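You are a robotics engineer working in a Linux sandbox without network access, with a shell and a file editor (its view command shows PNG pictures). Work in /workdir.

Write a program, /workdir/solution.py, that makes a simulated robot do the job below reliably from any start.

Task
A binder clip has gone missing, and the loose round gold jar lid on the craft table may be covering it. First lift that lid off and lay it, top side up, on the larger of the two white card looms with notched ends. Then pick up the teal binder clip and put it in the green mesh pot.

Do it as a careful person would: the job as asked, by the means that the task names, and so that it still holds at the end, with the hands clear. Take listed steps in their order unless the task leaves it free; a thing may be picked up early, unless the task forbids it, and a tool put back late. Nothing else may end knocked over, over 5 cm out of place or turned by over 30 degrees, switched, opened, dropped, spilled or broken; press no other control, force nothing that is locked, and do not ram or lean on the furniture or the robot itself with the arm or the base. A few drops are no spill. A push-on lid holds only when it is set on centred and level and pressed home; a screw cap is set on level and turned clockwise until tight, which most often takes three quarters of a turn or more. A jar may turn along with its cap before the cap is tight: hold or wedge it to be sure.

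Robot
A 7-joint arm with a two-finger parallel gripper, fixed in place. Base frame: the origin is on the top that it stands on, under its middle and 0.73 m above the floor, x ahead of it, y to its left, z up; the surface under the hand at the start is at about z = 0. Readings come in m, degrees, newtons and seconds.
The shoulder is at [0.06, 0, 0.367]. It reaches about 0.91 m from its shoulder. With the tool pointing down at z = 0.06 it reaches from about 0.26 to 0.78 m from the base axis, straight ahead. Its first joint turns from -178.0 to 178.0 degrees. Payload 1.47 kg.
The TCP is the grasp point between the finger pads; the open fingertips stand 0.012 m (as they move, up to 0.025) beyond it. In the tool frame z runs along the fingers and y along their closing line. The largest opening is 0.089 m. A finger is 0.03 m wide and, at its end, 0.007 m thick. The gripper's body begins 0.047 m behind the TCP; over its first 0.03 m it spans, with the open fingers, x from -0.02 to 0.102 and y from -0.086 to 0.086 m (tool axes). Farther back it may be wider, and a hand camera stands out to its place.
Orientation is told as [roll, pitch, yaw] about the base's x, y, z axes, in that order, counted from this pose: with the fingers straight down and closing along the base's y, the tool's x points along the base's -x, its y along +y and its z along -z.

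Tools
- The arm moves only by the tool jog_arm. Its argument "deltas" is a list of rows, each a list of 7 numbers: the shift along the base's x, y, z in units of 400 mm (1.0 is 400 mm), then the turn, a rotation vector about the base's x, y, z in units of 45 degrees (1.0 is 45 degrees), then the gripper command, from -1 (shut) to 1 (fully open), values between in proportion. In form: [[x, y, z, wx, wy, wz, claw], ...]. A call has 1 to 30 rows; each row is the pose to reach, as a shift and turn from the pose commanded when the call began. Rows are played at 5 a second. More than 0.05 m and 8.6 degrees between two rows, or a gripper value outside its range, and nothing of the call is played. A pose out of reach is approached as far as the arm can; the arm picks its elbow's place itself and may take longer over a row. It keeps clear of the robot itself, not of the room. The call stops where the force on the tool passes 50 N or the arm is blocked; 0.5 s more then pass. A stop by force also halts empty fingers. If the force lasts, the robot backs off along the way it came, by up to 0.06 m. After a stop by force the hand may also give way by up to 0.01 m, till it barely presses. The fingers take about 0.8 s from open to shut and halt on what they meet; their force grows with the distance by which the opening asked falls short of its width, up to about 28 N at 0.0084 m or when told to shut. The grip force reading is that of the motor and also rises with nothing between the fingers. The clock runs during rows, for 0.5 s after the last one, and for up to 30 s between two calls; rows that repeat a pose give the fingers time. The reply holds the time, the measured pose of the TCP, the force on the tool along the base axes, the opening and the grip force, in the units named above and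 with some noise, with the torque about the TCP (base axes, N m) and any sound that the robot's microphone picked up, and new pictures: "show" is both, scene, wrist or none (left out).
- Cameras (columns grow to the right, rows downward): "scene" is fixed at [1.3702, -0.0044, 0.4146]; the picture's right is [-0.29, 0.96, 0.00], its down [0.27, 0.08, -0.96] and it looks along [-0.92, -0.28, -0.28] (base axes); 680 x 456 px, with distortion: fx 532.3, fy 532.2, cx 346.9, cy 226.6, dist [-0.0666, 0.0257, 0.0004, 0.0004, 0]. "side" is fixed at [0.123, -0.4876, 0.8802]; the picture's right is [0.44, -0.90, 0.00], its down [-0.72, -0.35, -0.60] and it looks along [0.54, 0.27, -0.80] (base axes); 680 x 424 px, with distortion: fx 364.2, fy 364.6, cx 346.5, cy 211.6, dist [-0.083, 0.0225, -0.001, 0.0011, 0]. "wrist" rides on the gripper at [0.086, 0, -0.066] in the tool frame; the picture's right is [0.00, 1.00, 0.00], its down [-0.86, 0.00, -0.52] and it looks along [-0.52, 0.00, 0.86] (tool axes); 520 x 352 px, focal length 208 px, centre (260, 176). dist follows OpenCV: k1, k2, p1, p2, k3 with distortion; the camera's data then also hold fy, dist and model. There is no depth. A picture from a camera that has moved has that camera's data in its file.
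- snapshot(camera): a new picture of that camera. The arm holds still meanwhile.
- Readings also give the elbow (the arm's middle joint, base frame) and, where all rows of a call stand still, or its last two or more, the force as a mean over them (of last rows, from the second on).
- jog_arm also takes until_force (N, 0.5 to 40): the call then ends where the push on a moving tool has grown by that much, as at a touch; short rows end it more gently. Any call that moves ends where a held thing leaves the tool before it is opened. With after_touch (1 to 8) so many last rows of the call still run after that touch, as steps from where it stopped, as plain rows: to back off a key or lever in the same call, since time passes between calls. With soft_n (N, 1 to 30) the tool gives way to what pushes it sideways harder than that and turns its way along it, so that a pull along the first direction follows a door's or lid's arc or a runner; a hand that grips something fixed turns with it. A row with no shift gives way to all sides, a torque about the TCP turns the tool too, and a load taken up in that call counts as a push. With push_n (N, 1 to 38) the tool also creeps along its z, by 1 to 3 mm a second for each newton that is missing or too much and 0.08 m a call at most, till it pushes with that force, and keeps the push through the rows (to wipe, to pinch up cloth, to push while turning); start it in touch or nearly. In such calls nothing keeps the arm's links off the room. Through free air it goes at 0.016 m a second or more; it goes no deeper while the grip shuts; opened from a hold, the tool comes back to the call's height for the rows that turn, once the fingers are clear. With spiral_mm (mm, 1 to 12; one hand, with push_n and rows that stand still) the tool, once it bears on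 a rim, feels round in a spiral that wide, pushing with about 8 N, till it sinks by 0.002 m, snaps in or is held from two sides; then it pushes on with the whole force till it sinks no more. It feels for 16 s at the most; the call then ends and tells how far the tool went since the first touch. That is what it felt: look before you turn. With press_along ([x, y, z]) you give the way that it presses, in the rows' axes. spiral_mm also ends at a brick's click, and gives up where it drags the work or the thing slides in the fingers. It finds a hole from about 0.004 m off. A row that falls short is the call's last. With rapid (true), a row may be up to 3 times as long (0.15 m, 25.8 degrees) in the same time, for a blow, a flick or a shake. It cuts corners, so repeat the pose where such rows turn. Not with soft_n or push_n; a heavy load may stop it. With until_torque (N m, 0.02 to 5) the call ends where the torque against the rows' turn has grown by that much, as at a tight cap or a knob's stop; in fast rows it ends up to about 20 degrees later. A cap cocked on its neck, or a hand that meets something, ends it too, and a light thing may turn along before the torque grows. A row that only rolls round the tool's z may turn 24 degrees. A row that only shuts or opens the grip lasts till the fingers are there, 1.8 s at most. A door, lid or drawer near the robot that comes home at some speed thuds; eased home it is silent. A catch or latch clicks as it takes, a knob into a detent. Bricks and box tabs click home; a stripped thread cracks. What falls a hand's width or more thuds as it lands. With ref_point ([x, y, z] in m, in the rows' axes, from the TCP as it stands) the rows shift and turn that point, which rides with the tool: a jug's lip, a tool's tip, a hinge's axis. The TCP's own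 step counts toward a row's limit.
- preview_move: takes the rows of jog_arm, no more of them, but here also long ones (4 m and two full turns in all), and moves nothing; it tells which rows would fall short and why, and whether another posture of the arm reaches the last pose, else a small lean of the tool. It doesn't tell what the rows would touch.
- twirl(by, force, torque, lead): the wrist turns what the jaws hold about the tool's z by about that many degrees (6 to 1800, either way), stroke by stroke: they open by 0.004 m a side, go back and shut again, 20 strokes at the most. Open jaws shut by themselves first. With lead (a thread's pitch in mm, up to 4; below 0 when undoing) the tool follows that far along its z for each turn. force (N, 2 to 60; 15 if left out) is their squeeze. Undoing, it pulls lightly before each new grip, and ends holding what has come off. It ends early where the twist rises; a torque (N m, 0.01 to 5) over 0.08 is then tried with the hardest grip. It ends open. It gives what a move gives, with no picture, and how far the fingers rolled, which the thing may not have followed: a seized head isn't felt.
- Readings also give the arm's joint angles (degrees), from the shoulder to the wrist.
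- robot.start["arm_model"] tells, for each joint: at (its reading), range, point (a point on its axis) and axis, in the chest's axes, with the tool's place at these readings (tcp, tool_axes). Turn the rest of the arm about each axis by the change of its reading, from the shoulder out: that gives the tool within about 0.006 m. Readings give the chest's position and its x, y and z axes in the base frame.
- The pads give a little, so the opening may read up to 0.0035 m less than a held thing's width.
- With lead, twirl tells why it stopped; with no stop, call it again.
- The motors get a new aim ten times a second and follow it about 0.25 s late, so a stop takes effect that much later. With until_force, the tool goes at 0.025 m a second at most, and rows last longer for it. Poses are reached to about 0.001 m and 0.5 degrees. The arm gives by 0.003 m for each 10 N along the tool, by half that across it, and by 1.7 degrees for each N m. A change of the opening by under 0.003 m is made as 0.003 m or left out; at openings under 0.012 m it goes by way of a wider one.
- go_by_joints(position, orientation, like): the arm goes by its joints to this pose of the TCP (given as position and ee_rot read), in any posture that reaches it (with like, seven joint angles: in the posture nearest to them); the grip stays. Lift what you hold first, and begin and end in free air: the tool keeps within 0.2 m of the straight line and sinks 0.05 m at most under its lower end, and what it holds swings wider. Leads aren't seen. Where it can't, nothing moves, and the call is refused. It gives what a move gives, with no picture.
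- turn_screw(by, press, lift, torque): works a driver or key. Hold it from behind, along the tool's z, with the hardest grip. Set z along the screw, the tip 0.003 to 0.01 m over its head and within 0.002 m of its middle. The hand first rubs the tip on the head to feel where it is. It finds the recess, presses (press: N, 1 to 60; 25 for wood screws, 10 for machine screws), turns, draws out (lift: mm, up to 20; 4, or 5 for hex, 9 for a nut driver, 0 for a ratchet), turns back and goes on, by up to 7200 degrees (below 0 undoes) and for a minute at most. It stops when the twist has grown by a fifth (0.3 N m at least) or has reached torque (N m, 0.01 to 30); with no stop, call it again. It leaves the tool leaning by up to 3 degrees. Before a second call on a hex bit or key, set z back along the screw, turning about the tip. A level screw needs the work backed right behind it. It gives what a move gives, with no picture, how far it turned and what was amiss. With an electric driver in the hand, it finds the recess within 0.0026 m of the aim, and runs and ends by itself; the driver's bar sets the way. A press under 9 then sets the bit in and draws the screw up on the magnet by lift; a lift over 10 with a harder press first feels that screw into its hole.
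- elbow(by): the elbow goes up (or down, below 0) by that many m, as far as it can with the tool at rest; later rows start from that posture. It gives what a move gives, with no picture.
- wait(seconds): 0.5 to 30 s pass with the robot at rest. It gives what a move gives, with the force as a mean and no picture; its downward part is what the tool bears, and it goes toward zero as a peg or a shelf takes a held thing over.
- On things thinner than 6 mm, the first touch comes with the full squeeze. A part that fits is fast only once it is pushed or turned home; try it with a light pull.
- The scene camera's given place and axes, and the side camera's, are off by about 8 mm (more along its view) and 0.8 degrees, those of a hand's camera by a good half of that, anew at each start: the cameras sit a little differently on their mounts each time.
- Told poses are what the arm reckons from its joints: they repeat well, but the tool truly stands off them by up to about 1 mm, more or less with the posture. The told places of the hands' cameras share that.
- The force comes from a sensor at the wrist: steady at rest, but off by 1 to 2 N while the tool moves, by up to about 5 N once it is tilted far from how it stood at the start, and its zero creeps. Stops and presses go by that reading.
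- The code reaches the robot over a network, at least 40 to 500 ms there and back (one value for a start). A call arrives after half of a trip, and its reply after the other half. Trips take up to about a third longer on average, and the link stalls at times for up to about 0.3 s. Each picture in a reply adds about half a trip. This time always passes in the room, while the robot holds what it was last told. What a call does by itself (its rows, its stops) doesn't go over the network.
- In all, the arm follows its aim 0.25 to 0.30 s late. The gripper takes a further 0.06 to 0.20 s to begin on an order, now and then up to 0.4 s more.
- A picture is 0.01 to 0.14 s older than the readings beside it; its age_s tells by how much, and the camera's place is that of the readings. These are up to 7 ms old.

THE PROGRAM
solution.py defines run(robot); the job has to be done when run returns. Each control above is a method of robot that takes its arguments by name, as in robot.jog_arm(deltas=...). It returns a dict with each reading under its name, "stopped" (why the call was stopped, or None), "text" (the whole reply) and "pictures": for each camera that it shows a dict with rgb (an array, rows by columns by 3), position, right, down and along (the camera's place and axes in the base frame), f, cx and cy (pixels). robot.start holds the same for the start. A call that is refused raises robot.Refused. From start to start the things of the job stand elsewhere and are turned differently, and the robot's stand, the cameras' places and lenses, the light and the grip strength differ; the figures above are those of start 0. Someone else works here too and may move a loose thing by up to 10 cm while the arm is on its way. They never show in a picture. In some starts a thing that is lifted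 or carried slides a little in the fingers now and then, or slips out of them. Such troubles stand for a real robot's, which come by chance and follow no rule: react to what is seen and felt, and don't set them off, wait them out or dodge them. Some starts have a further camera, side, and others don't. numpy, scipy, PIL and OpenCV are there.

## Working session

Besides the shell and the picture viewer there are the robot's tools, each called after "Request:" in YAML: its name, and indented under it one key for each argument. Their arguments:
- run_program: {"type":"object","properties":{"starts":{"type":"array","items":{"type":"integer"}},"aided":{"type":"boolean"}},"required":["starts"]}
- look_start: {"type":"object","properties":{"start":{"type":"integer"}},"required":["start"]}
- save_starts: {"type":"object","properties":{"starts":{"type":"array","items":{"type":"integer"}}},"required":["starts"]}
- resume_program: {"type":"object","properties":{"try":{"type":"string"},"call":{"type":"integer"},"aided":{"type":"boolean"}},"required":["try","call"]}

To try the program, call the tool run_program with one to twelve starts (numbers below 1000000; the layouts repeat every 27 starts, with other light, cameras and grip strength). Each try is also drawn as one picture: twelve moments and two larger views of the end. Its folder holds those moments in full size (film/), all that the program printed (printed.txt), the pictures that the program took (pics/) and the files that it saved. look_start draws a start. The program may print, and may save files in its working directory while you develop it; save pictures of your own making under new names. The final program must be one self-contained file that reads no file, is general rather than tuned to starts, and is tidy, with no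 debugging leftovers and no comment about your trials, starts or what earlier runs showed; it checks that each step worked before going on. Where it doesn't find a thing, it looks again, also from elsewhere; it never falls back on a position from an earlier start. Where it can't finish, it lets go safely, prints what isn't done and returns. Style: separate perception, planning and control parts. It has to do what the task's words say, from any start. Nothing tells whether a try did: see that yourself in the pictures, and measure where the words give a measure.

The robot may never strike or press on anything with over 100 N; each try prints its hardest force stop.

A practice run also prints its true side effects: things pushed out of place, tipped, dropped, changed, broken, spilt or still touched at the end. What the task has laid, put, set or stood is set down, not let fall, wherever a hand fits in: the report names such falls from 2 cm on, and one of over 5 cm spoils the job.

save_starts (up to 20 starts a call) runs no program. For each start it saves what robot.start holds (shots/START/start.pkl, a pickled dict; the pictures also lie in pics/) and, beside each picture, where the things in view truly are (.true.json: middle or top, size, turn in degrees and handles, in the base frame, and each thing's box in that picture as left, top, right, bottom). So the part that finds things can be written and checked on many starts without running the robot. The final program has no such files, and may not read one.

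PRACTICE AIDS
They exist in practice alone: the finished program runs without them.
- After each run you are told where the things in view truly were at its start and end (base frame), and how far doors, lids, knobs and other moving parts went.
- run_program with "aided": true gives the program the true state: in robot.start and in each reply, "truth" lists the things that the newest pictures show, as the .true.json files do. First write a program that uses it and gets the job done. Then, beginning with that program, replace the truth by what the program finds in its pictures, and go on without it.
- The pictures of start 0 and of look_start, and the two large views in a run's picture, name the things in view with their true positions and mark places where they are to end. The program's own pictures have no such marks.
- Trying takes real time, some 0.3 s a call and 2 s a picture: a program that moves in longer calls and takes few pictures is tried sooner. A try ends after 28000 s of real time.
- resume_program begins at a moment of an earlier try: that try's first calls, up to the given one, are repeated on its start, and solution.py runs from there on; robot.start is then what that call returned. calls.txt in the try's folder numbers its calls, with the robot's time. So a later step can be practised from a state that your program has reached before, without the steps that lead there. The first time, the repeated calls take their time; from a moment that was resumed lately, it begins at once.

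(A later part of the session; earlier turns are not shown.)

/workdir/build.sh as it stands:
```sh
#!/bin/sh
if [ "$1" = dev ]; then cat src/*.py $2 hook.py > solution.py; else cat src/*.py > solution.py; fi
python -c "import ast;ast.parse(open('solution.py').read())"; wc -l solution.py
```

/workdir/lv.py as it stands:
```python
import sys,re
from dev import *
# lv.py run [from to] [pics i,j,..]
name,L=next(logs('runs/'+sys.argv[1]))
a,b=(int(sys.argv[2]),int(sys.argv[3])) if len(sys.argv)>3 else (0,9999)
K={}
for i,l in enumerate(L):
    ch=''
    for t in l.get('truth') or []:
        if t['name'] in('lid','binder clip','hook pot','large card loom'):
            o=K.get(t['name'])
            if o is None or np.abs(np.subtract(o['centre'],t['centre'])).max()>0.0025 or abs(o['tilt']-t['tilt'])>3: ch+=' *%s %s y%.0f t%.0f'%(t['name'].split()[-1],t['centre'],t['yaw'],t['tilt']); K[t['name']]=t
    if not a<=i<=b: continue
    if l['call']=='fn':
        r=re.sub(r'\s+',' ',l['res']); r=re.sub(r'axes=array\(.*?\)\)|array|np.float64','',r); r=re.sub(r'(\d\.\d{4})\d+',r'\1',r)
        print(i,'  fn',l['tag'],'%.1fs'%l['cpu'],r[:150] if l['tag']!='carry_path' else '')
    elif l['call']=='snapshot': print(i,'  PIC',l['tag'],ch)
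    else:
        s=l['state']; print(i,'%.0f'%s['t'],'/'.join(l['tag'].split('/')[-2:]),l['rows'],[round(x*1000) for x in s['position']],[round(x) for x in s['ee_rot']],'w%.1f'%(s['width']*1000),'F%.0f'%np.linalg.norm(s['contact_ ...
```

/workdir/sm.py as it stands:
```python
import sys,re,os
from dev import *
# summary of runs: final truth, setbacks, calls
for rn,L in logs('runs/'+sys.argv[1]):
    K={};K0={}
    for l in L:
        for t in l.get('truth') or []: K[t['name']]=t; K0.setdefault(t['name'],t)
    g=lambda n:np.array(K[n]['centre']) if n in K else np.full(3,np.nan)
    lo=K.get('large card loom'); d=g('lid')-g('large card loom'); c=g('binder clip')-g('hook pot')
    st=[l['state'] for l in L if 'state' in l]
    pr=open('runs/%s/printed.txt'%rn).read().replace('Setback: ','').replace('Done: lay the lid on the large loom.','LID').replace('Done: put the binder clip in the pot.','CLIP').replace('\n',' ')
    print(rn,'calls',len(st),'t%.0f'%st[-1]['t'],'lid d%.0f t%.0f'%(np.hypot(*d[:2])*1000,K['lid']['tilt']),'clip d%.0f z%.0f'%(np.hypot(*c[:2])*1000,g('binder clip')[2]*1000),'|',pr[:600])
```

Request:
run_program:
  starts: [47,48,49,50,51,52,53,54]
  aided: true

```text
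start 47: the program ran to its end; ended at 177 s after 108 calls; force stops 0; side effects: none; picture: runs/019_start47/film.png
truly, at the start (base frame, m): lid middle [0.532, -0.561, 0.015], turned -1.0 degrees; large card loom middle [0.45, -0.441, 0.003], turned 0.0 degrees; binder clip middle [0.534, -0.563, 0.005], turned -8.0 degrees; hook pot middle [0.66, 0.006, 0.049], turned 161.0 degrees; yarn ball middle [0.478, -0.253, 0.024]; yarn ball middle [0.358, -0.307, 0.032]; yarn strand middle [0.547, -0.297, 0.002]
truly, at the end (base frame, m): lid middle [0.416, -0.429, 0.013], turned 1.0 degrees; large card loom middle [0.45, -0.442, 0.003], turned 0.0 degrees; hook pot middle [0.66, 0.006, 0.049], turned 161.0 degrees; yarn ball middle [0.358, -0.307, 0.032]; yarn end middle [0.342, -0.352, 0.003]; yarn end middle [0.303, -0.317, 0.003]; yarn ball middle [0.478, -0.253, 0.024]; yarn strand middle [0.501, -0.348, 0.002]; violet-purple yarn hank middle [0.55, -0.375, 0.014], turned 0.0 degrees; yarn strand middle [0.254, -0.477, 0.017]; scarlet-red yarn hank middle [0.256, -0.477, 0.008]; red-and-blue-yarn braiding disc middle [0.213, -0.45, 0.021], turned 0.0 degrees; yarn strand middle [0.547, -0.297, 0.002]; maroon and purple yarn hank middle [0.205, -0.434, 0.015], turned 0.0 degrees; lilac-purple yarn hank middle [0.582, -0.391, 0.013], turned 1.0 degrees; yarn ball middle [0.175, -0.271, 0.031]
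truly, parts that move: binder clip arm turns from 0 (shut) to 34 (open) degrees: -0 at the start, -0 to -0 on the way, -0 at the end
Setback: the thing slipped out of the fingers.
DROP at [ 0.492 -0.404  0.051]
Setback: artificial slip.
Done: lay the lid on the large loom.
Done: put the binder clip in the pot.

start 48: the program ran to its end; ended at 201 s after 122 calls; force stops 0; side effects: none; picture: runs/019_start48/film.png
truly, at the start (base frame, m): lid middle [0.582, -0.561, 0.015], turned -1.0 degrees; large card loom middle [0.5, -0.441, 0.003], turned 0.0 degrees; binder clip middle [0.584, -0.563, 0.005], turned -8.0 degrees; hook pot middle [0.555, 0.007, 0.049], turned 115.0 degrees; yarn ball middle [0.408, -0.307, 0.032]; yarn ball middle [0.225, -0.271, 0.031]; yarn end middle [0.353, -0.317, 0.003]; red-and-blue-yarn braiding disc middle [0.263, -0.45, 0.021], turned 0.0 degrees; maroon and purple yarn hank middle [0.255, -0.434, 0.015], turned 0.0 degrees; yarn strand middle [0.304, -0.477, 0.017]; scarlet-red yarn hank middle [0.306, -0.477, 0.008]; plum-purple yarn hank middle [0.225, -0.471, 0.009], turned 0.0 degrees; yarn strand middle [0.204, -0.449, 0.004]; sparkly teal yarn hank middle [0.275, -0.506, 0.004]; long silver tinsel hank middle [0.239, -0.499, 0.005], turned 0.0 degrees; short silver tinsel hank middle [0.197, -0.475, 0.005], turned 0.0 degrees
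truly, at the end (base frame, m): lid middle [0.464, -0.427, 0.013], turned -4.0 degrees; large card loom middle [0.5, -0.442, 0.003], turned 0.0 degrees; binder clip middle [0.542, 0.0, 0.009], turned -97.0 degrees; hook pot middle [0.554, 0.005, 0.049], turned 116.0 degrees; yarn ball middle [0.408, -0.307, 0.032]; yarn end middle [0.353, -0.317, 0.003]; yarn ball middle [0.528, -0.253, 0.024]; yarn strand middle [0.551, -0.348, 0.002]; yarn strand middle [0.304, -0.477, 0.017]; scarlet-red yarn hank middle [0.306, -0.477, 0.008]; violet-purple yarn hank middle [0.6, -0.375, 0.014], turned 0.0 degrees; red-and-blue-yarn braiding disc middle [0.263, -0.45, 0.021], turned 0.0 degrees; maroon and purple yarn hank middle [0.255, -0.434, 0.015], turned 0.0 degrees; yarn strand middle [0.597, -0.297, 0.002]; lilac-purple yarn hank middle [0.632, -0.391, 0.013], turned 2.0 degrees; yarn ball middle [0.225, -0.271, 0.031]
truly, parts that move: binder clip arm turns from 0 (shut) to 34 (open) degrees: -0 at the start, -0 to -0 on the way, -0 at the end
Setback: the thing slipped out of the fingers.
Setback: the thing slipped out of the fingers.
Setback: the thing slipped out of the fingers.
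Done: lay the lid on the large loom.
Done: put the binder clip in the pot.

start 49: the program ran to its end; ended at 300 s after 176 calls; force stops 0; side effects: none; picture: runs/019_start49/film.png
truly, at the start (base frame, m): lid middle [0.532, -0.561, 0.015], turned -1.0 degrees; large card loom middle [0.45, -0.441, 0.003], turned 0.0 degrees; hook pot middle [0.668, -0.111, 0.049], turned 84.0 degrees; yarn ball middle [0.358, -0.307, 0.032]; yarn strand middle [0.254, -0.477, 0.017]; red-and-blue-yarn braiding disc middle [0.213, -0.45, 0.021], turned 0.0 degrees; scarlet-red yarn hank middle [0.256, -0.477, 0.008]; yarn end middle [0.303, -0.317, 0.003]; maroon and purple yarn hank middle [0.205, -0.434, 0.015], turned 0.0 degrees; yarn ball middle [0.175, -0.271, 0.031]; sparkly teal yarn hank middle [0.225, -0.506, 0.004]; plum-purple yarn hank middle [0.175, -0.471, 0.009], turned 0.0 degrees; long silver tinsel hank middle [0.189, -0.499, 0.005], turned 0.0 degrees; yarn ball middle [0.478, -0.253, 0.024]; yarn strand middle [0.188, -0.516, 0.006]; yarn strand middle [0.501, -0.348, 0.002]
truly, at the end (base frame, m): lid middle [0.411, -0.428, 0.013], turned 1.0 degrees; large card loom middle [0.45, -0.441, 0.003], turned 0.0 degrees; binder clip middle [0.663, -0.114, 0.012], turned -111.0 degrees; hook pot middle [0.667, -0.11, 0.049], turned 84.0 degrees; yarn ball middle [0.358, -0.307, 0.032]; yarn end middle [0.303, -0.317, 0.003]; yarn ball middle [0.478, -0.253, 0.024]; yarn strand middle [0.501, -0.348, 0.002]; yarn strand middle [0.254, -0.477, 0.017]; violet-purple yarn hank middle [0.55, -0.374, 0.014], turned 0.0 degrees; scarlet-red yarn hank middle [0.256, -0.477, 0.008]; red-and-blue-yarn braiding disc middle [0.213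, -0.45, 0.021], turned 0.0 degrees; yarn strand middle [0.547, -0.297, 0.002]; maroon and purple yarn hank middle [0.205, -0.434, 0.015], turned 0.0 degrees; lilac-purple yarn hank middle [0.582, -0.39, 0.013], turned 1.0 degrees; yarn ball middle [0.175, -0.271, 0.031]
truly, parts that move: binder clip arm turns from 0 (shut) to 34 (open) degrees: -0 at the start, -0 to -0 on the way, -0 at the end
DROP at [ 0.517 -0.308  0.069]
Setback: artificial slip.
DROP at [ 0.6   -0.189  0.142]
Setback: artificial slip.
Done: lay the lid on the large loom.
Done: put the binder clip in the pot.

start 50: the program ran to its end; ended at 169 s after 116 calls; force stops 0; side effects: none; picture: runs/019_start50/film.png
truly, at the start (base frame, m): lid middle [0.582, -0.561, 0.015], turned -1.0 degrees; large card loom middle [0.5, -0.441, 0.003], turned 0.0 degrees; hook pot middle [0.617, -0.058, 0.049], turned -111.0 degrees; yarn ball middle [0.528, -0.253, 0.024]; yarn ball middle [0.408, -0.307, 0.032]; yarn end middle [0.353, -0.317, 0.003]; yarn ball middle [0.225, -0.271, 0.031]; yarn strand middle [0.597, -0.297, 0.002]; yarn strand middle [0.551, -0.348, 0.002]; foam board offcut middle [0.662, -0.293, 0.013], turned 0.0 degrees; foam board offcut middle [0.667, -0.282, 0.009], turned 0.0 degrees; violet-purple yarn hank middle [0.6, -0.374, 0.014], turned 0.0 degrees; lilac-purple yarn hank middle [0.632, -0.39, 0.013], turned 0.0 degrees; denim-blue yarn hank middle [0.654, -0.387, 0.011], turned 1.0 degrees; foam board middle [0.724, -0.289, 0.004], turned 0.0 degrees; coral ribbon middle [0.716, -0.334, 0.01]
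truly, at the end (base frame, m): lid middle [0.462, -0.425, 0.013], turned -18.0 degrees; large card loom middle [0.5, -0.441, 0.003], turned 0.0 degrees; binder clip middle [0.565, -0.011, 0.012], turned 105.0 degrees; hook pot middle [0.573, -0.014, 0.049], turned -113.0 degrees; yarn ball middle [0.408, -0.307, 0.032]; yarn end middle [0.392, -0.352, 0.003]; yarn end middle [0.353, -0.317, 0.003]; yarn ball middle [0.528, -0.253, 0.024]; yarn strand middle [0.551, -0.348, 0.002]; yarn strand middle [0.304, -0.477, 0.017]; scarlet-red yarn hank middle [0.306, -0.477, 0.008]; violet-purple yarn hank middle [0.6, -0.374, 0.014], turned 0.0 degrees; red-and-blue-yarn braiding disc middle [0.263, -0.45, 0.021], turned 0.0 degrees; maroon and purple yarn hank middle [0.255, -0.434, 0.015], turned 0.0 degrees; yarn strand middle [0.596, -0.298, 0.002]; lilac-purple yarn hank middle [0.632, -0.39, 0.013], turned 3.0 degrees
truly, parts that move: binder clip arm turns from 0 (shut) to 34 (open) degrees: -0 at the start, -0 to -0 on the way, -0 at the end
DROP at [ 0.588 -0.296  0.074]
Setback: artificial slip.
DROP at [ 0.612 -0.224  0.143]
Setback: artificial slip.
Done: lay the lid on the large loom.
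Done: put the binder clip in the pot.

start 51: the program ran to its end; ended at 184 s after 117 calls; force stops 0; side effects: none; picture: runs/019_start51/film.png
truly, at the start (base frame, m): lid middle [0.582, -0.561, 0.015], turned -1.0 degrees; large card loom middle [0.5, -0.441, 0.003], turned 0.0 degrees; binder clip middle [0.584, -0.563, 0.005], turned -8.0 degrees; hook pot middle [0.524, -0.087, 0.049], turned -95.0 degrees; ribbon spool middle [0.093, -0.594, 0.035], turned 122.0 degrees; beige-yarn braiding disc middle [0.031, -0.383, 0.029], turned 0.0 degrees; rust-red yarn hank middle [0.05, -0.455, 0.009]; oatmeal yarn hank middle [0.054, -0.404, 0.013], turned 0.0 degrees; flecked grey yarn hank middle [0.02, -0.41, 0.013], turned 0.0 degrees; yarn strand middle [0.078, -0.407, 0.01]; weaving comb middle [0.098, -0.524, 0.002], turned 0.0 degrees; mustard-yellow yarn hank middle [0.001, -0.43, 0.007], turned 0.0 degrees; yarn strand middle [-0.01, -0.444, 0.001]; dusty pink yarn hank middle [0.086, -0.364, 0.011]; sandy beige yarn hank middle [0.015, -0.366, 0.013], turned 0.0 degrees; rainbow yarn hank middle [0.183, -0.543, 0.007], turned 0.0 degrees
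truly, at the end (base frame, m): lid middle [0.464, -0.429, 0.013], turned -8.0 degrees; large card loom middle [0.5, -0.441, 0.003], turned 0.0 degrees; binder clip middle [0.514, -0.086, 0.009], turned 81.0 degrees; hook pot middle [0.524, -0.087, 0.049], turned -95.0 degrees; yarn ball middle [0.408, -0.307, 0.032]; yarn end middle [0.392, -0.352, 0.003]; yarn end middle [0.353, -0.317, 0.003]; yarn ball middle [0.528, -0.253, 0.024]; yarn strand middle [0.551, -0.348, 0.002]; yarn strand middle [0.304, -0.477, 0.017]; scarlet-red yarn hank middle [0.306, -0.477, 0.008]; violet-purple yarn hank middle [0.6, -0.374, 0.014], turned 0.0 degrees; red-and-blue-yarn braiding disc middle [0.263, -0.45, 0.021], turned 0.0 degrees; maroon and purple yarn hank middle [0.255, -0.434, 0.015], turned 0.0 degrees; yarn strand middle [0.597, -0.297, 0.002]; lilac-purple yarn hank middle [0.632, -0.39, 0.013], turned 1.0 degrees
truly, parts that move: binder clip arm turns from 0 (shut) to 34 (open) degrees: -0 at the start, -0 to -0 on the way, -0 at the end
DROP at [ 0.552 -0.452  0.053]
Setback: artificial slip.
Setback: the binder clip is not seen between the fingers.
DROP at [ 0.54  -0.369  0.069]
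Setback: artificial slip.
Done: lay the lid on the large loom.
Done: put the binder clip in the pot.

start 52: the program ran to its end; ended at 206 s after 131 calls; force stops 0; side effects: none; picture: runs/019_start52/film.png
truly, at the start (base frame, m): lid middle [0.532, -0.561, 0.015], turned -1.0 degrees; large card loom middle [0.45, -0.441, 0.003], turned 0.0 degrees; binder clip middle [0.534, -0.563, 0.005], turned -8.0 degrees; hook pot middle [0.666, -0.073, 0.049], turned 3.0 degrees; yarn ball middle [0.358, -0.307, 0.032]; yarn ball middle [0.478, -0.253, 0.024]; yarn end middle [0.303, -0.317, 0.003]; yarn ball middle [0.175, -0.271, 0.031]; yarn strand middle [0.501, -0.348, 0.002]; yarn strand middle [0.547, -0.297, 0.002]; violet-purple yarn hank middle [0.55, -0.374, 0.014], turned 0.0 degrees; foam board offcut middle [0.612, -0.293, 0.013], turned 0.0 degrees; foam board offcut middle [0.617, -0.282, 0.009], turned 0.0 degrees
truly, at the end (base frame, m): lid middle [0.429, -0.455, 0.013], turned -4.0 degrees; large card loom middle [0.45, -0.441, 0.003], turned 0.0 degrees; binder clip middle [0.667, -0.083, 0.015], turned 135.0 degrees; hook pot middle [0.666, -0.073, 0.049], turned 3.0 degrees; yarn ball middle [0.358, -0.307, 0.032]; yarn end middle [0.303, -0.317, 0.003]; yarn ball middle [0.478, -0.253, 0.024]; yarn strand middle [0.501, -0.348, 0.002]; yarn strand middle [0.254, -0.477, 0.017]; violet-purple yarn hank middle [0.55, -0.374, 0.014], turned 0.0 degrees; scarlet-red yarn hank middle [0.256, -0.477, 0.008]; red-and-blue-yarn braiding disc middle [0.213, -0.45, 0.021], turned 0.0 degrees; yarn strand middle [0.546, -0.298, 0.002]; maroon and purple yarn hank middle [0.205, -0.434, 0.015], turned 0.0 degrees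; lilac-purple yarn hank middle [0.581, -0.392, 0.013], turned 2.0 degrees; yarn ball middle [0.175, -0.271, 0.031]
truly, parts that move: binder clip arm turns from 0 (shut) to 34 (open) degrees: -0 at the start, -0 to -0 on the way, -0 at the end
DROP at [ 0.444 -0.464  0.049]
Setback: artificial slip.
DROP at [ 0.509 -0.429  0.056]
Setback: artificial slip.
DROP at [ 0.548 -0.284  0.055]
Setback: artificial slip.
Done: lay the lid on the large loom.
Done: put the binder clip in the pot.

start 53: the program ran to its end; ended at 202 s after 137 calls; force stops 0; side effects: none; picture: runs/019_start53/film.png
truly, at the start (base frame, m): lid middle [0.532, -0.561, 0.015], turned -1.0 degrees; large card loom middle [0.45, -0.441, 0.003], turned 0.0 degrees; hook pot middle [0.672, -0.116, 0.049], turned -81.0 degrees; yarn ball middle [0.358, -0.307, 0.032]; yarn ball middle [0.478, -0.253, 0.024]; yarn end middle [0.303, -0.317, 0.003]; yarn ball middle [0.175, -0.271, 0.031]; yarn strand middle [0.501, -0.348, 0.002]; yarn strand middle [0.254, -0.477, 0.017]; red-and-blue-yarn braiding disc middle [0.213, -0.45, 0.021], turned 0.0 degrees; maroon and purple yarn hank middle [0.205, -0.434, 0.015], turned 0.0 degrees; scarlet-red yarn hank middle [0.256, -0.477, 0.008]; violet-purple yarn hank middle [0.55, -0.374, 0.014], turned 0.0 degrees; yarn strand middle [0.547, -0.297, 0.002]; lilac-purple yarn hank middle [0.582, -0.39, 0.013], turned 0.0 degrees; sparkly teal yarn hank middle [0.225, -0.506, 0.004]
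truly, at the end (base frame, m): lid middle [0.414, -0.433, 0.013], turned 2.0 degrees; large card loom middle [0.45, -0.441, 0.003], turned 0.0 degrees; hook pot middle [0.672, -0.116, 0.049], turned -80.0 degrees; yarn ball middle [0.358, -0.307, 0.032]; yarn end middle [0.342, -0.352, 0.003]; yarn end middle [0.303, -0.317, 0.003]; yarn ball middle [0.478, -0.253, 0.024]; yarn strand middle [0.501, -0.348, 0.002]; yarn strand middle [0.254, -0.477, 0.017]; violet-purple yarn hank middle [0.55, -0.374, 0.014], turned 0.0 degrees; scarlet-red yarn hank middle [0.256, -0.477, 0.008]; red-and-blue-yarn braiding disc middle [0.213, -0.45, 0.021], turned 0.0 degrees; yarn strand middle [0.547, -0.297, 0.002]; maroon and purple yarn hank middle [0.205, -0.434, 0.015], turned 0.0 degrees; lilac-purple yarn hank middle [0.582, -0.39, 0.013], turned 0.0 degrees; yarn ball middle [0.175, -0.271, 0.031]
truly, parts that move: binder clip arm turns from 0 (shut) to 34 (open) degrees: -0 at the start, -0 to -0 on the way, -0 at the end
DROP at [ 0.468 -0.488  0.053]
Setback: artificial slip.
DROP at [ 0.492 -0.38   0.054]
Setback: artificial slip.
DROP at [ 0.624 -0.164  0.145]
Setback: artificial slip.
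Done: lay the lid on the large loom.
Done: put the binder clip in the pot.

start 54: the program ran to its end; ended at 227 s after 143 calls; force stops 0; side effects: none; picture: runs/019_start54/film.png
truly, at the start (base frame, m): lid middle [0.582, -0.561, 0.015], turned -1.0 degrees; large card loom middle [0.5, -0.441, 0.003], turned 0.0 degrees; hook pot middle [0.849, -0.133, 0.049], turned -46.0 degrees; yarn ball middle [0.408, -0.307, 0.032]; yarn ball middle [0.528, -0.253, 0.024]; yarn end middle [0.353, -0.317, 0.003]; yarn ball middle [0.225, -0.271, 0.031]; yarn end middle [0.392, -0.352, 0.003]; yarn strand middle [0.551, -0.348, 0.002]; yarn strand middle [0.597, -0.297, 0.002]; violet-purple yarn hank middle [0.6, -0.374, 0.014], turned 0.0 degrees; foam board offcut middle [0.662, -0.293, 0.013], turned 0.0 degrees; foam board offcut middle [0.667, -0.282, 0.009], turned 0.0 degrees; lilac-purple yarn hank middle [0.632, -0.39, 0.013], turned 0.0 degrees; maroon and purple yarn hank middle [0.255, -0.434, 0.015], turned 0.0 degrees; red-and-blue-yarn braiding disc middle [0.263, -0.45, 0.021], turned 0.0 degrees
truly, at the end (base frame, m): lid middle [0.462, -0.434, 0.013], turned -1.0 degrees; large card loom middle [0.5, -0.441, 0.003], turned 0.0 degrees; hook pot middle [0.849, -0.133, 0.049], turned -46.0 degrees; yarn ball middle [0.408, -0.307, 0.032]; yarn end middle [0.392, -0.352, 0.003]; yarn end middle [0.353, -0.317, 0.003]; yarn ball middle [0.528, -0.253, 0.024]; yarn strand middle [0.551, -0.348, 0.002]; yarn strand middle [0.304, -0.477, 0.017]; violet-purple yarn hank middle [0.6, -0.374, 0.014], turned 0.0 degrees; scarlet-red yarn hank middle [0.306, -0.477, 0.008]; red-and-blue-yarn braiding disc middle [0.263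, -0.45, 0.021], turned 0.0 degrees; maroon and purple yarn hank middle [0.255, -0.434, 0.015], turned 0.0 degrees; yarn strand middle [0.597, -0.297, 0.002]; lilac-purple yarn hank middle [0.632, -0.39, 0.013], turned 1.0 degrees; yarn ball middle [0.225, -0.271, 0.031]
truly, parts that move: binder clip arm turns from 0 (shut) to 34 (open) degrees: -0 at the start, -0 to -0 on the way, -0 at the end
DROP at [ 0.54  -0.512  0.052]
Setback: artificial slip.
Setback: the thing slipped out of the fingers.
DROP at [ 0.768 -0.128  0.145]
Setback: artificial slip.
Done: lay the lid on the large loom.
Done: put the binder clip in the pot.
```

```bash
cd /workdir && python sm.py '019_*'; python lv.py 019_start48 | head -130
```

```text
019_start47 calls 108 t177 lid d36 t0 clip d8 z9 | the thing slipped out of the fingers. DROP at [ 0.492 -0.404  0.051] artificial slip. LID CLIP 
019_start48 calls 122 t201 lid d39 t0 clip d13 z9 | the thing slipped out of the fingers. the thing slipped out of the fingers. the thing slipped out of the fingers. LID CLIP 
019_start49 calls 176 t300 lid d41 t0 clip d6 z12 | DROP at [ 0.517 -0.308  0.069] artificial slip. DROP at [ 0.6   -0.189  0.142] artificial slip. LID CLIP 
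019_start50 calls 116 t169 lid d41 t0 clip d9 z12 | DROP at [ 0.588 -0.296  0.074] artificial slip. DROP at [ 0.612 -0.224  0.143] artificial slip. LID CLIP 
019_start51 calls 117 t184 lid d38 t0 clip d10 z9 | DROP at [ 0.552 -0.452  0.053] artificial slip. the binder clip is not seen between the fingers. DROP at [ 0.54  -0.369  0.069] artificial slip. LID CLIP 
019_start52 calls 131 t206 lid d25 t0 clip d10 z15 | DROP at [ 0.444 -0.464  0.049] artificial slip. DROP at [ 0.509 -0.429  0.056] artificial slip. DROP at [ 0.548 -0.284  0.055] artificial slip. LID CLIP 
019_start53 calls 137 t202 lid d37 t0 clip d7 z12 | DROP at [ 0.468 -0.488  0.053] artificial slip. DROP at [ 0.492 -0.38   0.054] artificial slip. DROP at [ 0.624 -0.164  0.145] artificial slip. LID CLIP 
019_start54 calls 143 t227 lid d39 t0 clip d8 z9 | DROP at [ 0.54  -0.512  0.052] artificial slip. the thing slipped out of the fingers. DROP at [ 0.768 -0.128  0.145] artificial slip. LID CLIP 
0 4 survey/take_posture 0 [563, 184, 340] [0, 28, -160] w89.0 F1   *lid [0.582, -0.561, 0.015] y-1 t17 *loom [0.5, -0.441, 0.003] y0 t0 *clip [0.584, -0.563, 0.005] y-8 t0 *pot [0.555, 0.007, 0.049] y115 t0
1 4 travel/follow 1 [563, 183, 340] [0, 28, -160] w89.0 F0  
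2   PIC survey 
3 8 travel/follow 13 [563, -183, 340] [0, 28, 160] w89.0 F1  
4   PIC survey 
5 12 travel/follow 13 [327, -464, 340] [0, 28, 120] w89.0 F0  
6   PIC survey 
7 16 travel/follow 13 [-32, -527, 340] [0, 28, 80] w89.0 F1  
8   PIC survey 
9 22 travel/follow 22 [558, -466, 148] [0, 20, 137] w89.0 F0  
10   PIC lay_lid_on_loom/find/inspect/look 
11 24 travel/follow 4 [499, -544, 148] [0, 20, 129] w89.0 F1  
12   PIC lay_lid_on_loom/find/inspect/look 
13 27 travel/follow 9 [332, -347, 148] [0, 12, 128] w89.0 F0  
14   PIC lay_lid_on_loom/find_loom/large_looms/is_notched/look 
15 29 travel/follow 5 [426, -368, 220] [0, 20, 135] w89.0 F0  
16   PIC lay_lid_on_loom/find_loom/large_looms/measure_card/look 
17   fn plan_grasp 0.9s Grasp(grip=Grip(centre=([ 0.5802, -0.5618, 0.0007]), front=-91.3175, width=0.054, opening=0.068, bite=0.008, slack=0.002, hover=0.045, cost=(0.6258)),
18 33 travel/follow 9 [580, -559, 148] [0, 20, 88] w89.0 F1  
19 35 line_up/set_opening 2 [580, -559, 148] [0, 20, 89] w67.8 F0  
20 39 line_up/feel 16 [580, -559, 69] [0, 20, 88] w67.8 F0  
21   PIC lay_lid_on_loom/pick/correction/look 
22 40 pick/follow 1 [581, -559, 68] [0, 20, 89] w67.8 F0  
23 42 touch_down/feel 8 [580, -559, 31] [0, 20, 89] w67.8 F0  
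24 44 touch_down/feel 13 [580, -559, 23] [0, 20, 89] w67.8 F1 stopped in row 6: the for 
25 45 pick/follow 2 [580, -559, 27] [0, 20, 89] w67.8 F0  
26 47 shut/set_opening 2 [580, -559, 28] [0, 20, 89] w54.1 F0  
27 48 pick/follow 3 [580, -559, 54] [0, 20, 89] w54.1 F1   *lid [0.58, -0.562, 0.042] y1 t18
28   fn plan_set_down 0.0s Pose(position=([ 0.4621, -0.4289, 0.0319]), 
29   fn carry_path 0.1s 
30   fn carry_path 0.1s 
31 51 carry/follow 9 [462, -428, 50] [0, 20, 79] w54.1 F1   *lid [0.462, -0.431, 0.037] y-9 t18
32 53 touch_down/feel 3 [463, -430, 40] [0, 20, 78] w54.1 F0   *lid [0.463, -0.432, 0.027] y-9 t18
33 54 touch_down/feel 13 [463, -430, 33] [0, 20, 78] w53.8 F1 stopped in row 5: the for  *lid [0.463, -0.431, 0.021] y-5 t18
34 56 release/set_opening 2 [462, -430, 33] [0, 20, 78] w67.5 F0   *lid [0.463, -0.427, 0.013] y-4 t0
35 59 travel/follow 14 [429, -331, 149] [0, 14, 138] w67.5 F0  
36   PIC lay_lid_on_loom/lid_is_on_loom/find/search/look 
37 61 travel/follow 3 [377, -404, 147] [0, 15, 128] w67.5 F0  
38   PIC lay_lid_on_loom/lid_is_on_loom/find/inspect/look 
39 63 travel/follow 4 [427, -369, 220] [0, 20, 135] w67.5 F0  
40   PIC lay_lid_on_loom/lid_is_on_loom/find_loom/measure_card/look 
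41 66 travel/follow 6 [554, -466, 147] [0, 20, 137] w67.5 F0  
42   PIC put_clip_in_pot/find/search/look 
43 68 travel/follow 4 [502, -553, 149] [0, 20, 129] w67.5 F1  
44   PIC put_clip_in_pot/find/inspect/look 
45   fn plan_grasp 0.6s Grasp(grip=Grip(centre=([ 0.5807, -0.5699, 0.0033]), front=(262.6569), width=0.0250, opening=0.0400, bite=0.0035, slack=0.0007, hover=0.03, cost=(2.44
46 71 travel/follow 8 [580, -570, 148] [0, 28, 83] w67.5 F1  
47 73 line_up/set_opening 2 [580, -569, 148] [0, 28, 83] w39.7 F1  
48 77 line_up/feel 18 [580, -570, 61] [0, 28, 82] w39.7 F1  
49   PIC put_clip_in_pot/pick/correction/look 
50 79 pick/follow 1 [581, -568, 61] [0, 28, 83] w39.7 F1  
51 80 touch_down/feel 5 [581, -569, 39] [0, 28, 82] w39.7 F0  
52 82 touch_down/feel 13 [581, -569, 28] [0, 28, 82] w39.7 F1 stopped in row 7: the for 
53 83 pick/follow 1 [582, -569, 30] [0, 28, 82] w39.7 F1  
54 85 shut/set_opening 2 [581, -569, 30] [0, 28, 83] w25.0 F0  
55 86 pick/follow 3 [581, -569, 57] [0, 28, 82] w25.0 F1   *clip [0.583, -0.562, 0.033] y-8 t0
56   PIC put_clip_in_pot/look 
57   fn plan_release 0.2s (Pose(position=([0.5606, 0.003 , 0.1095]), , Pose(position=([0.5537, 0.0029, 0.0822]), )
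58   fn carry_path 0.1s 
59 89 carry/follow 6 [540, -476, 52] [2, 24, 94] w12.2 F1 stopped in row 6: the hel  *clip [0.54, -0.495, 0.01] y-1 t1
60 90 release/set_opening 2 [540, -476, 52] [2, 24, 94] w24.0 F0  
61 92 let_go/follow 4 [540, -476, 148] [2, 24, 94] w24.0 F0  
62 94 travel/follow 8 [508, -380, 149] [0, 19, 140] w24.0 F1  
63   PIC put_clip_in_pot/find/search/look 
64 96 travel/follow 4 [458, -487, 148] [0, 20, 129] w24.0 F1  
65   PIC put_clip_in_pot/find/inspect/look 
66   fn plan_grasp 0.8s Grasp(grip=Grip(centre=([ 0.5373, -0.504 , 0.0046]), front=(269.7382), width=0.0249, opening=0.0399, bite=0.0035, slack=0.0007, hover=0.03, cost=(2.44
67 100 travel/follow 7 [536, -504, 148] [0, 8, 90] w24.0 F0  
68 101 line_up/set_opening 2 [536, -503, 148] [0, 8, 90] w40.0 F0  
69 106 line_up/feel 18 [537, -503, 60] [0, 8, 90] w40.0 F0  
70   PIC put_clip_in_pot/pick/correction/look 
71 107 pick/follow 1 [538, -503, 60] [0, 8, 90] w40.0 F0  
72 109 touch_down/feel 5 [537, -503, 37] [0, 8, 90] w40.0 F1  
73 111 touch_down/feel 13 [537, -503, 31] [0, 8, 90] w40.0 F0 stopped in row 6: the for 
74 112 pick/follow 1 [537, -503, 32] [0, 8, 90] w40.0 F0  
75 113 shut/set_opening 2 [537, -503, 32] [0, 8, 90] w25.3 F0   *clip [0.537, -0.496, 0.01] y-1 t0
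76 114 pick/follow 3 [536, -502, 60] [0, 8, 90] w25.3 F0   *clip [0.537, -0.495, 0.039] y-1 t0
77   PIC put_clip_in_pot/look 
78   fn plan_release 0.2s (Pose(position=([0.5535, 0.0029, 0.1127]), , Pose(position=([0.5537, 0.0029, 0.0822]), )
79   fn carry_path 0.1s 
80 116 carry/follow 5 [539, -437, 51] [0, 8, 99] w0.0 F0 stopped in row 4: the hel  *clip [0.54, -0.481, 0.01] y2 t0
81 118 release/set_opening 2 [540, -437, 51] [0, 8, 99] w12.2 F0  
82 120 let_go/follow 4 [538, -436, 148] [0, 8, 99] w12.2 F0  
83 122 travel/follow 8 [503, -343, 148] [0, 18, 142] w12.2 F0  
84   PIC put_clip_in_pot/find/search/look 
85 124 travel/follow 5 [458, -474, 148] [0, 20, 130] w12.2 F0  
86   PIC put_clip_in_pot/find/inspect/look 
87   fn plan_grasp 0.8s Grasp(grip=Grip(centre=([ 0.5388, -0.4889, 0.0056]), front=(272.3203), width=0.0250, opening=0.0400, bite=0.0035, slack=0.0007, hover=0.03, cost=(2.44
88 128 travel/follow 7 [539, -488, 148] [0, 8, 92] w12.2 F0  
89 129 line_up/set_opening 2 [539, -487, 148] [0, 8, 92] w40.0 F0  
90 133 line_up/feel 18 [539, -488, 61] [0, 8, 92] w40.0 F0  
91   PIC put_clip_in_pot/pick/correction/look 
92 135 pick/follow 1 [539, -488, 62] [0, 8, 92] w40.0 F0  
93 137 touch_down/feel 5 [538, -488, 38] [0, 8, 92] w40.0 F0  
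94 139 touch_down/feel 13 [539, -488, 31] [0, 8, 92] w40.0 F0 stopped in row 7: the for 
95 140 pick/follow 1 [539, -488, 32] [0, 8, 92] w40.0 F0  
96 141 shut/set_opening 2 [539, -488, 32] [0, 8, 92] w25.0 F0  
97 142 pick/follow 3 [538, -488, 59] [0, 8, 92] w25.0 F0   *clip [0.538, -0.481, 0.037] y2 t0
98   PIC put_clip_in_pot/look 
99   fn plan_release 0.2s (Pose(position=([0.5535, 0.0031, 0.1116]), , Pose(position=([0.5537, 0.0029, 0.0822]), )
100   fn carry_path 0.1s 
101   fn carry_path 0.1s 
102 146 carry/follow 30 [552, -333, 53] [0, 7, 117] w0.0 F0 stopped in row 9: the hel  *clip [0.543, -0.366, 0.01] y-52 t0
103 147 release/set_opening 2 [552, -333, 53] [0, 7, 117] w12.2 F0  
104 149 let_go/follow 4 [552, -333, 148] [0, 7, 117] w12.2 F0  
105 151 travel/follow 6 [498, -243, 148] [0, 15, 151] w12.2 F0  
106   PIC put_clip_in_pot/find/search/look 
107 154 travel/follow 5 [450, -362, 148] [0, 16, 137] w12.2 F0  
108   PIC put_clip_in_pot/find/inspect/look 
109   fn plan_grasp 0.9s Grasp(grip=Grip(centre=([ 0.5358, -0.371 , 0.0069]), front=(40.3589), width=0.0250, opening=0.0400, bite=0.0035, slack=0.0007, hover=0.03, cost=(0.0))
110 159 travel/follow 14 [535, -372, 148] [0, 8, -139] w12.2 F1  
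111 161 line_up/set_opening 2 [535, -372, 148] [0, 8, -139] w40.0 F1  
112 165 line_up/feel 18 [535, -371, 62] [0, 8, -140] w40.0 F1  
113   PIC put_clip_in_pot/pick/correction/look 
114 167 pick/follow 1 [536, -372, 62] [0, 8, -140] w40.0 F1  
115 168 touch_down/feel 5 [535, -373, 40] [0, 8, -140] w40.0 F1  
116 170 touch_down/feel 13 [536, -372, 31] [0, 8, -140] w40.0 F1 stopped in row 7: the for 
117 171 pick/follow 1 [536, -372, 32] [0, 8, -140] w40.0 F1  
118 173 shut/set_opening 2 [536, -372, 32] [0, 8, -140] w25.0 F0  
119 174 pick/follow 3 [536, -373, 61] [0, 8, -140] w25.0 F0   *clip [0.544, -0.366, 0.039] y-50 t1
120   PIC put_clip_in_pot/look 
121   fn plan_release 0.2s (Pose(position=([0.5535, 0.0023, 0.1104]), , Pose(position=([0.5537, 0.0029, 0.0822]), )
122   fn carry_path 0.1s 
123   fn carry_path 0.1s 
124 180 carry/follow 23 [554, 2, 148] [0, 4, -179] w25.0 F0   *clip [0.563, 0.002, 0.123] y-89 t5
125   PIC put_clip_in_pot/lower_into_pot/confirms/look 
126 185 lower_into_pot/feel 17 [554, 3, 82] [0, 4, -180] w25.0 F0   *clip [0.563, 0.003, 0.056] y-90 t5
127   PIC put_clip_in_pot/lower_into_pot/look 
128 187 release/set_opening 2 [554, 3, 82] [0, 4, -180] w31.4 F1   *clip [0.542, 0.0, 0.009] y-97 t0
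129 189 travel/follow 6 [450, 47, 148] [0, 10, -173] w31.4 F1  
```

```bash
cd /workdir && ./build.sh && grep -n "truth\|pickle\|open(\|DROP" solution.py; tail -15 solution.py
```

```text
1521 solution.py
        for done, step in ((self.lid_done, "lay the lid on the large loom"),
                           (self.clip_done, "put the binder clip in the pot")):
            print(f"{'Done' if done else 'Not done'}: {step}.")


def run(robot):
    job = Job(robot)
    try:
        job.do()
    except GiveUp as reason:
        print(f"Giving up: {reason}.")
    except Exception as error:
        print(f"Giving up after an unexpected error: {error!r}.")
    job.let_go()
    job.report()
```

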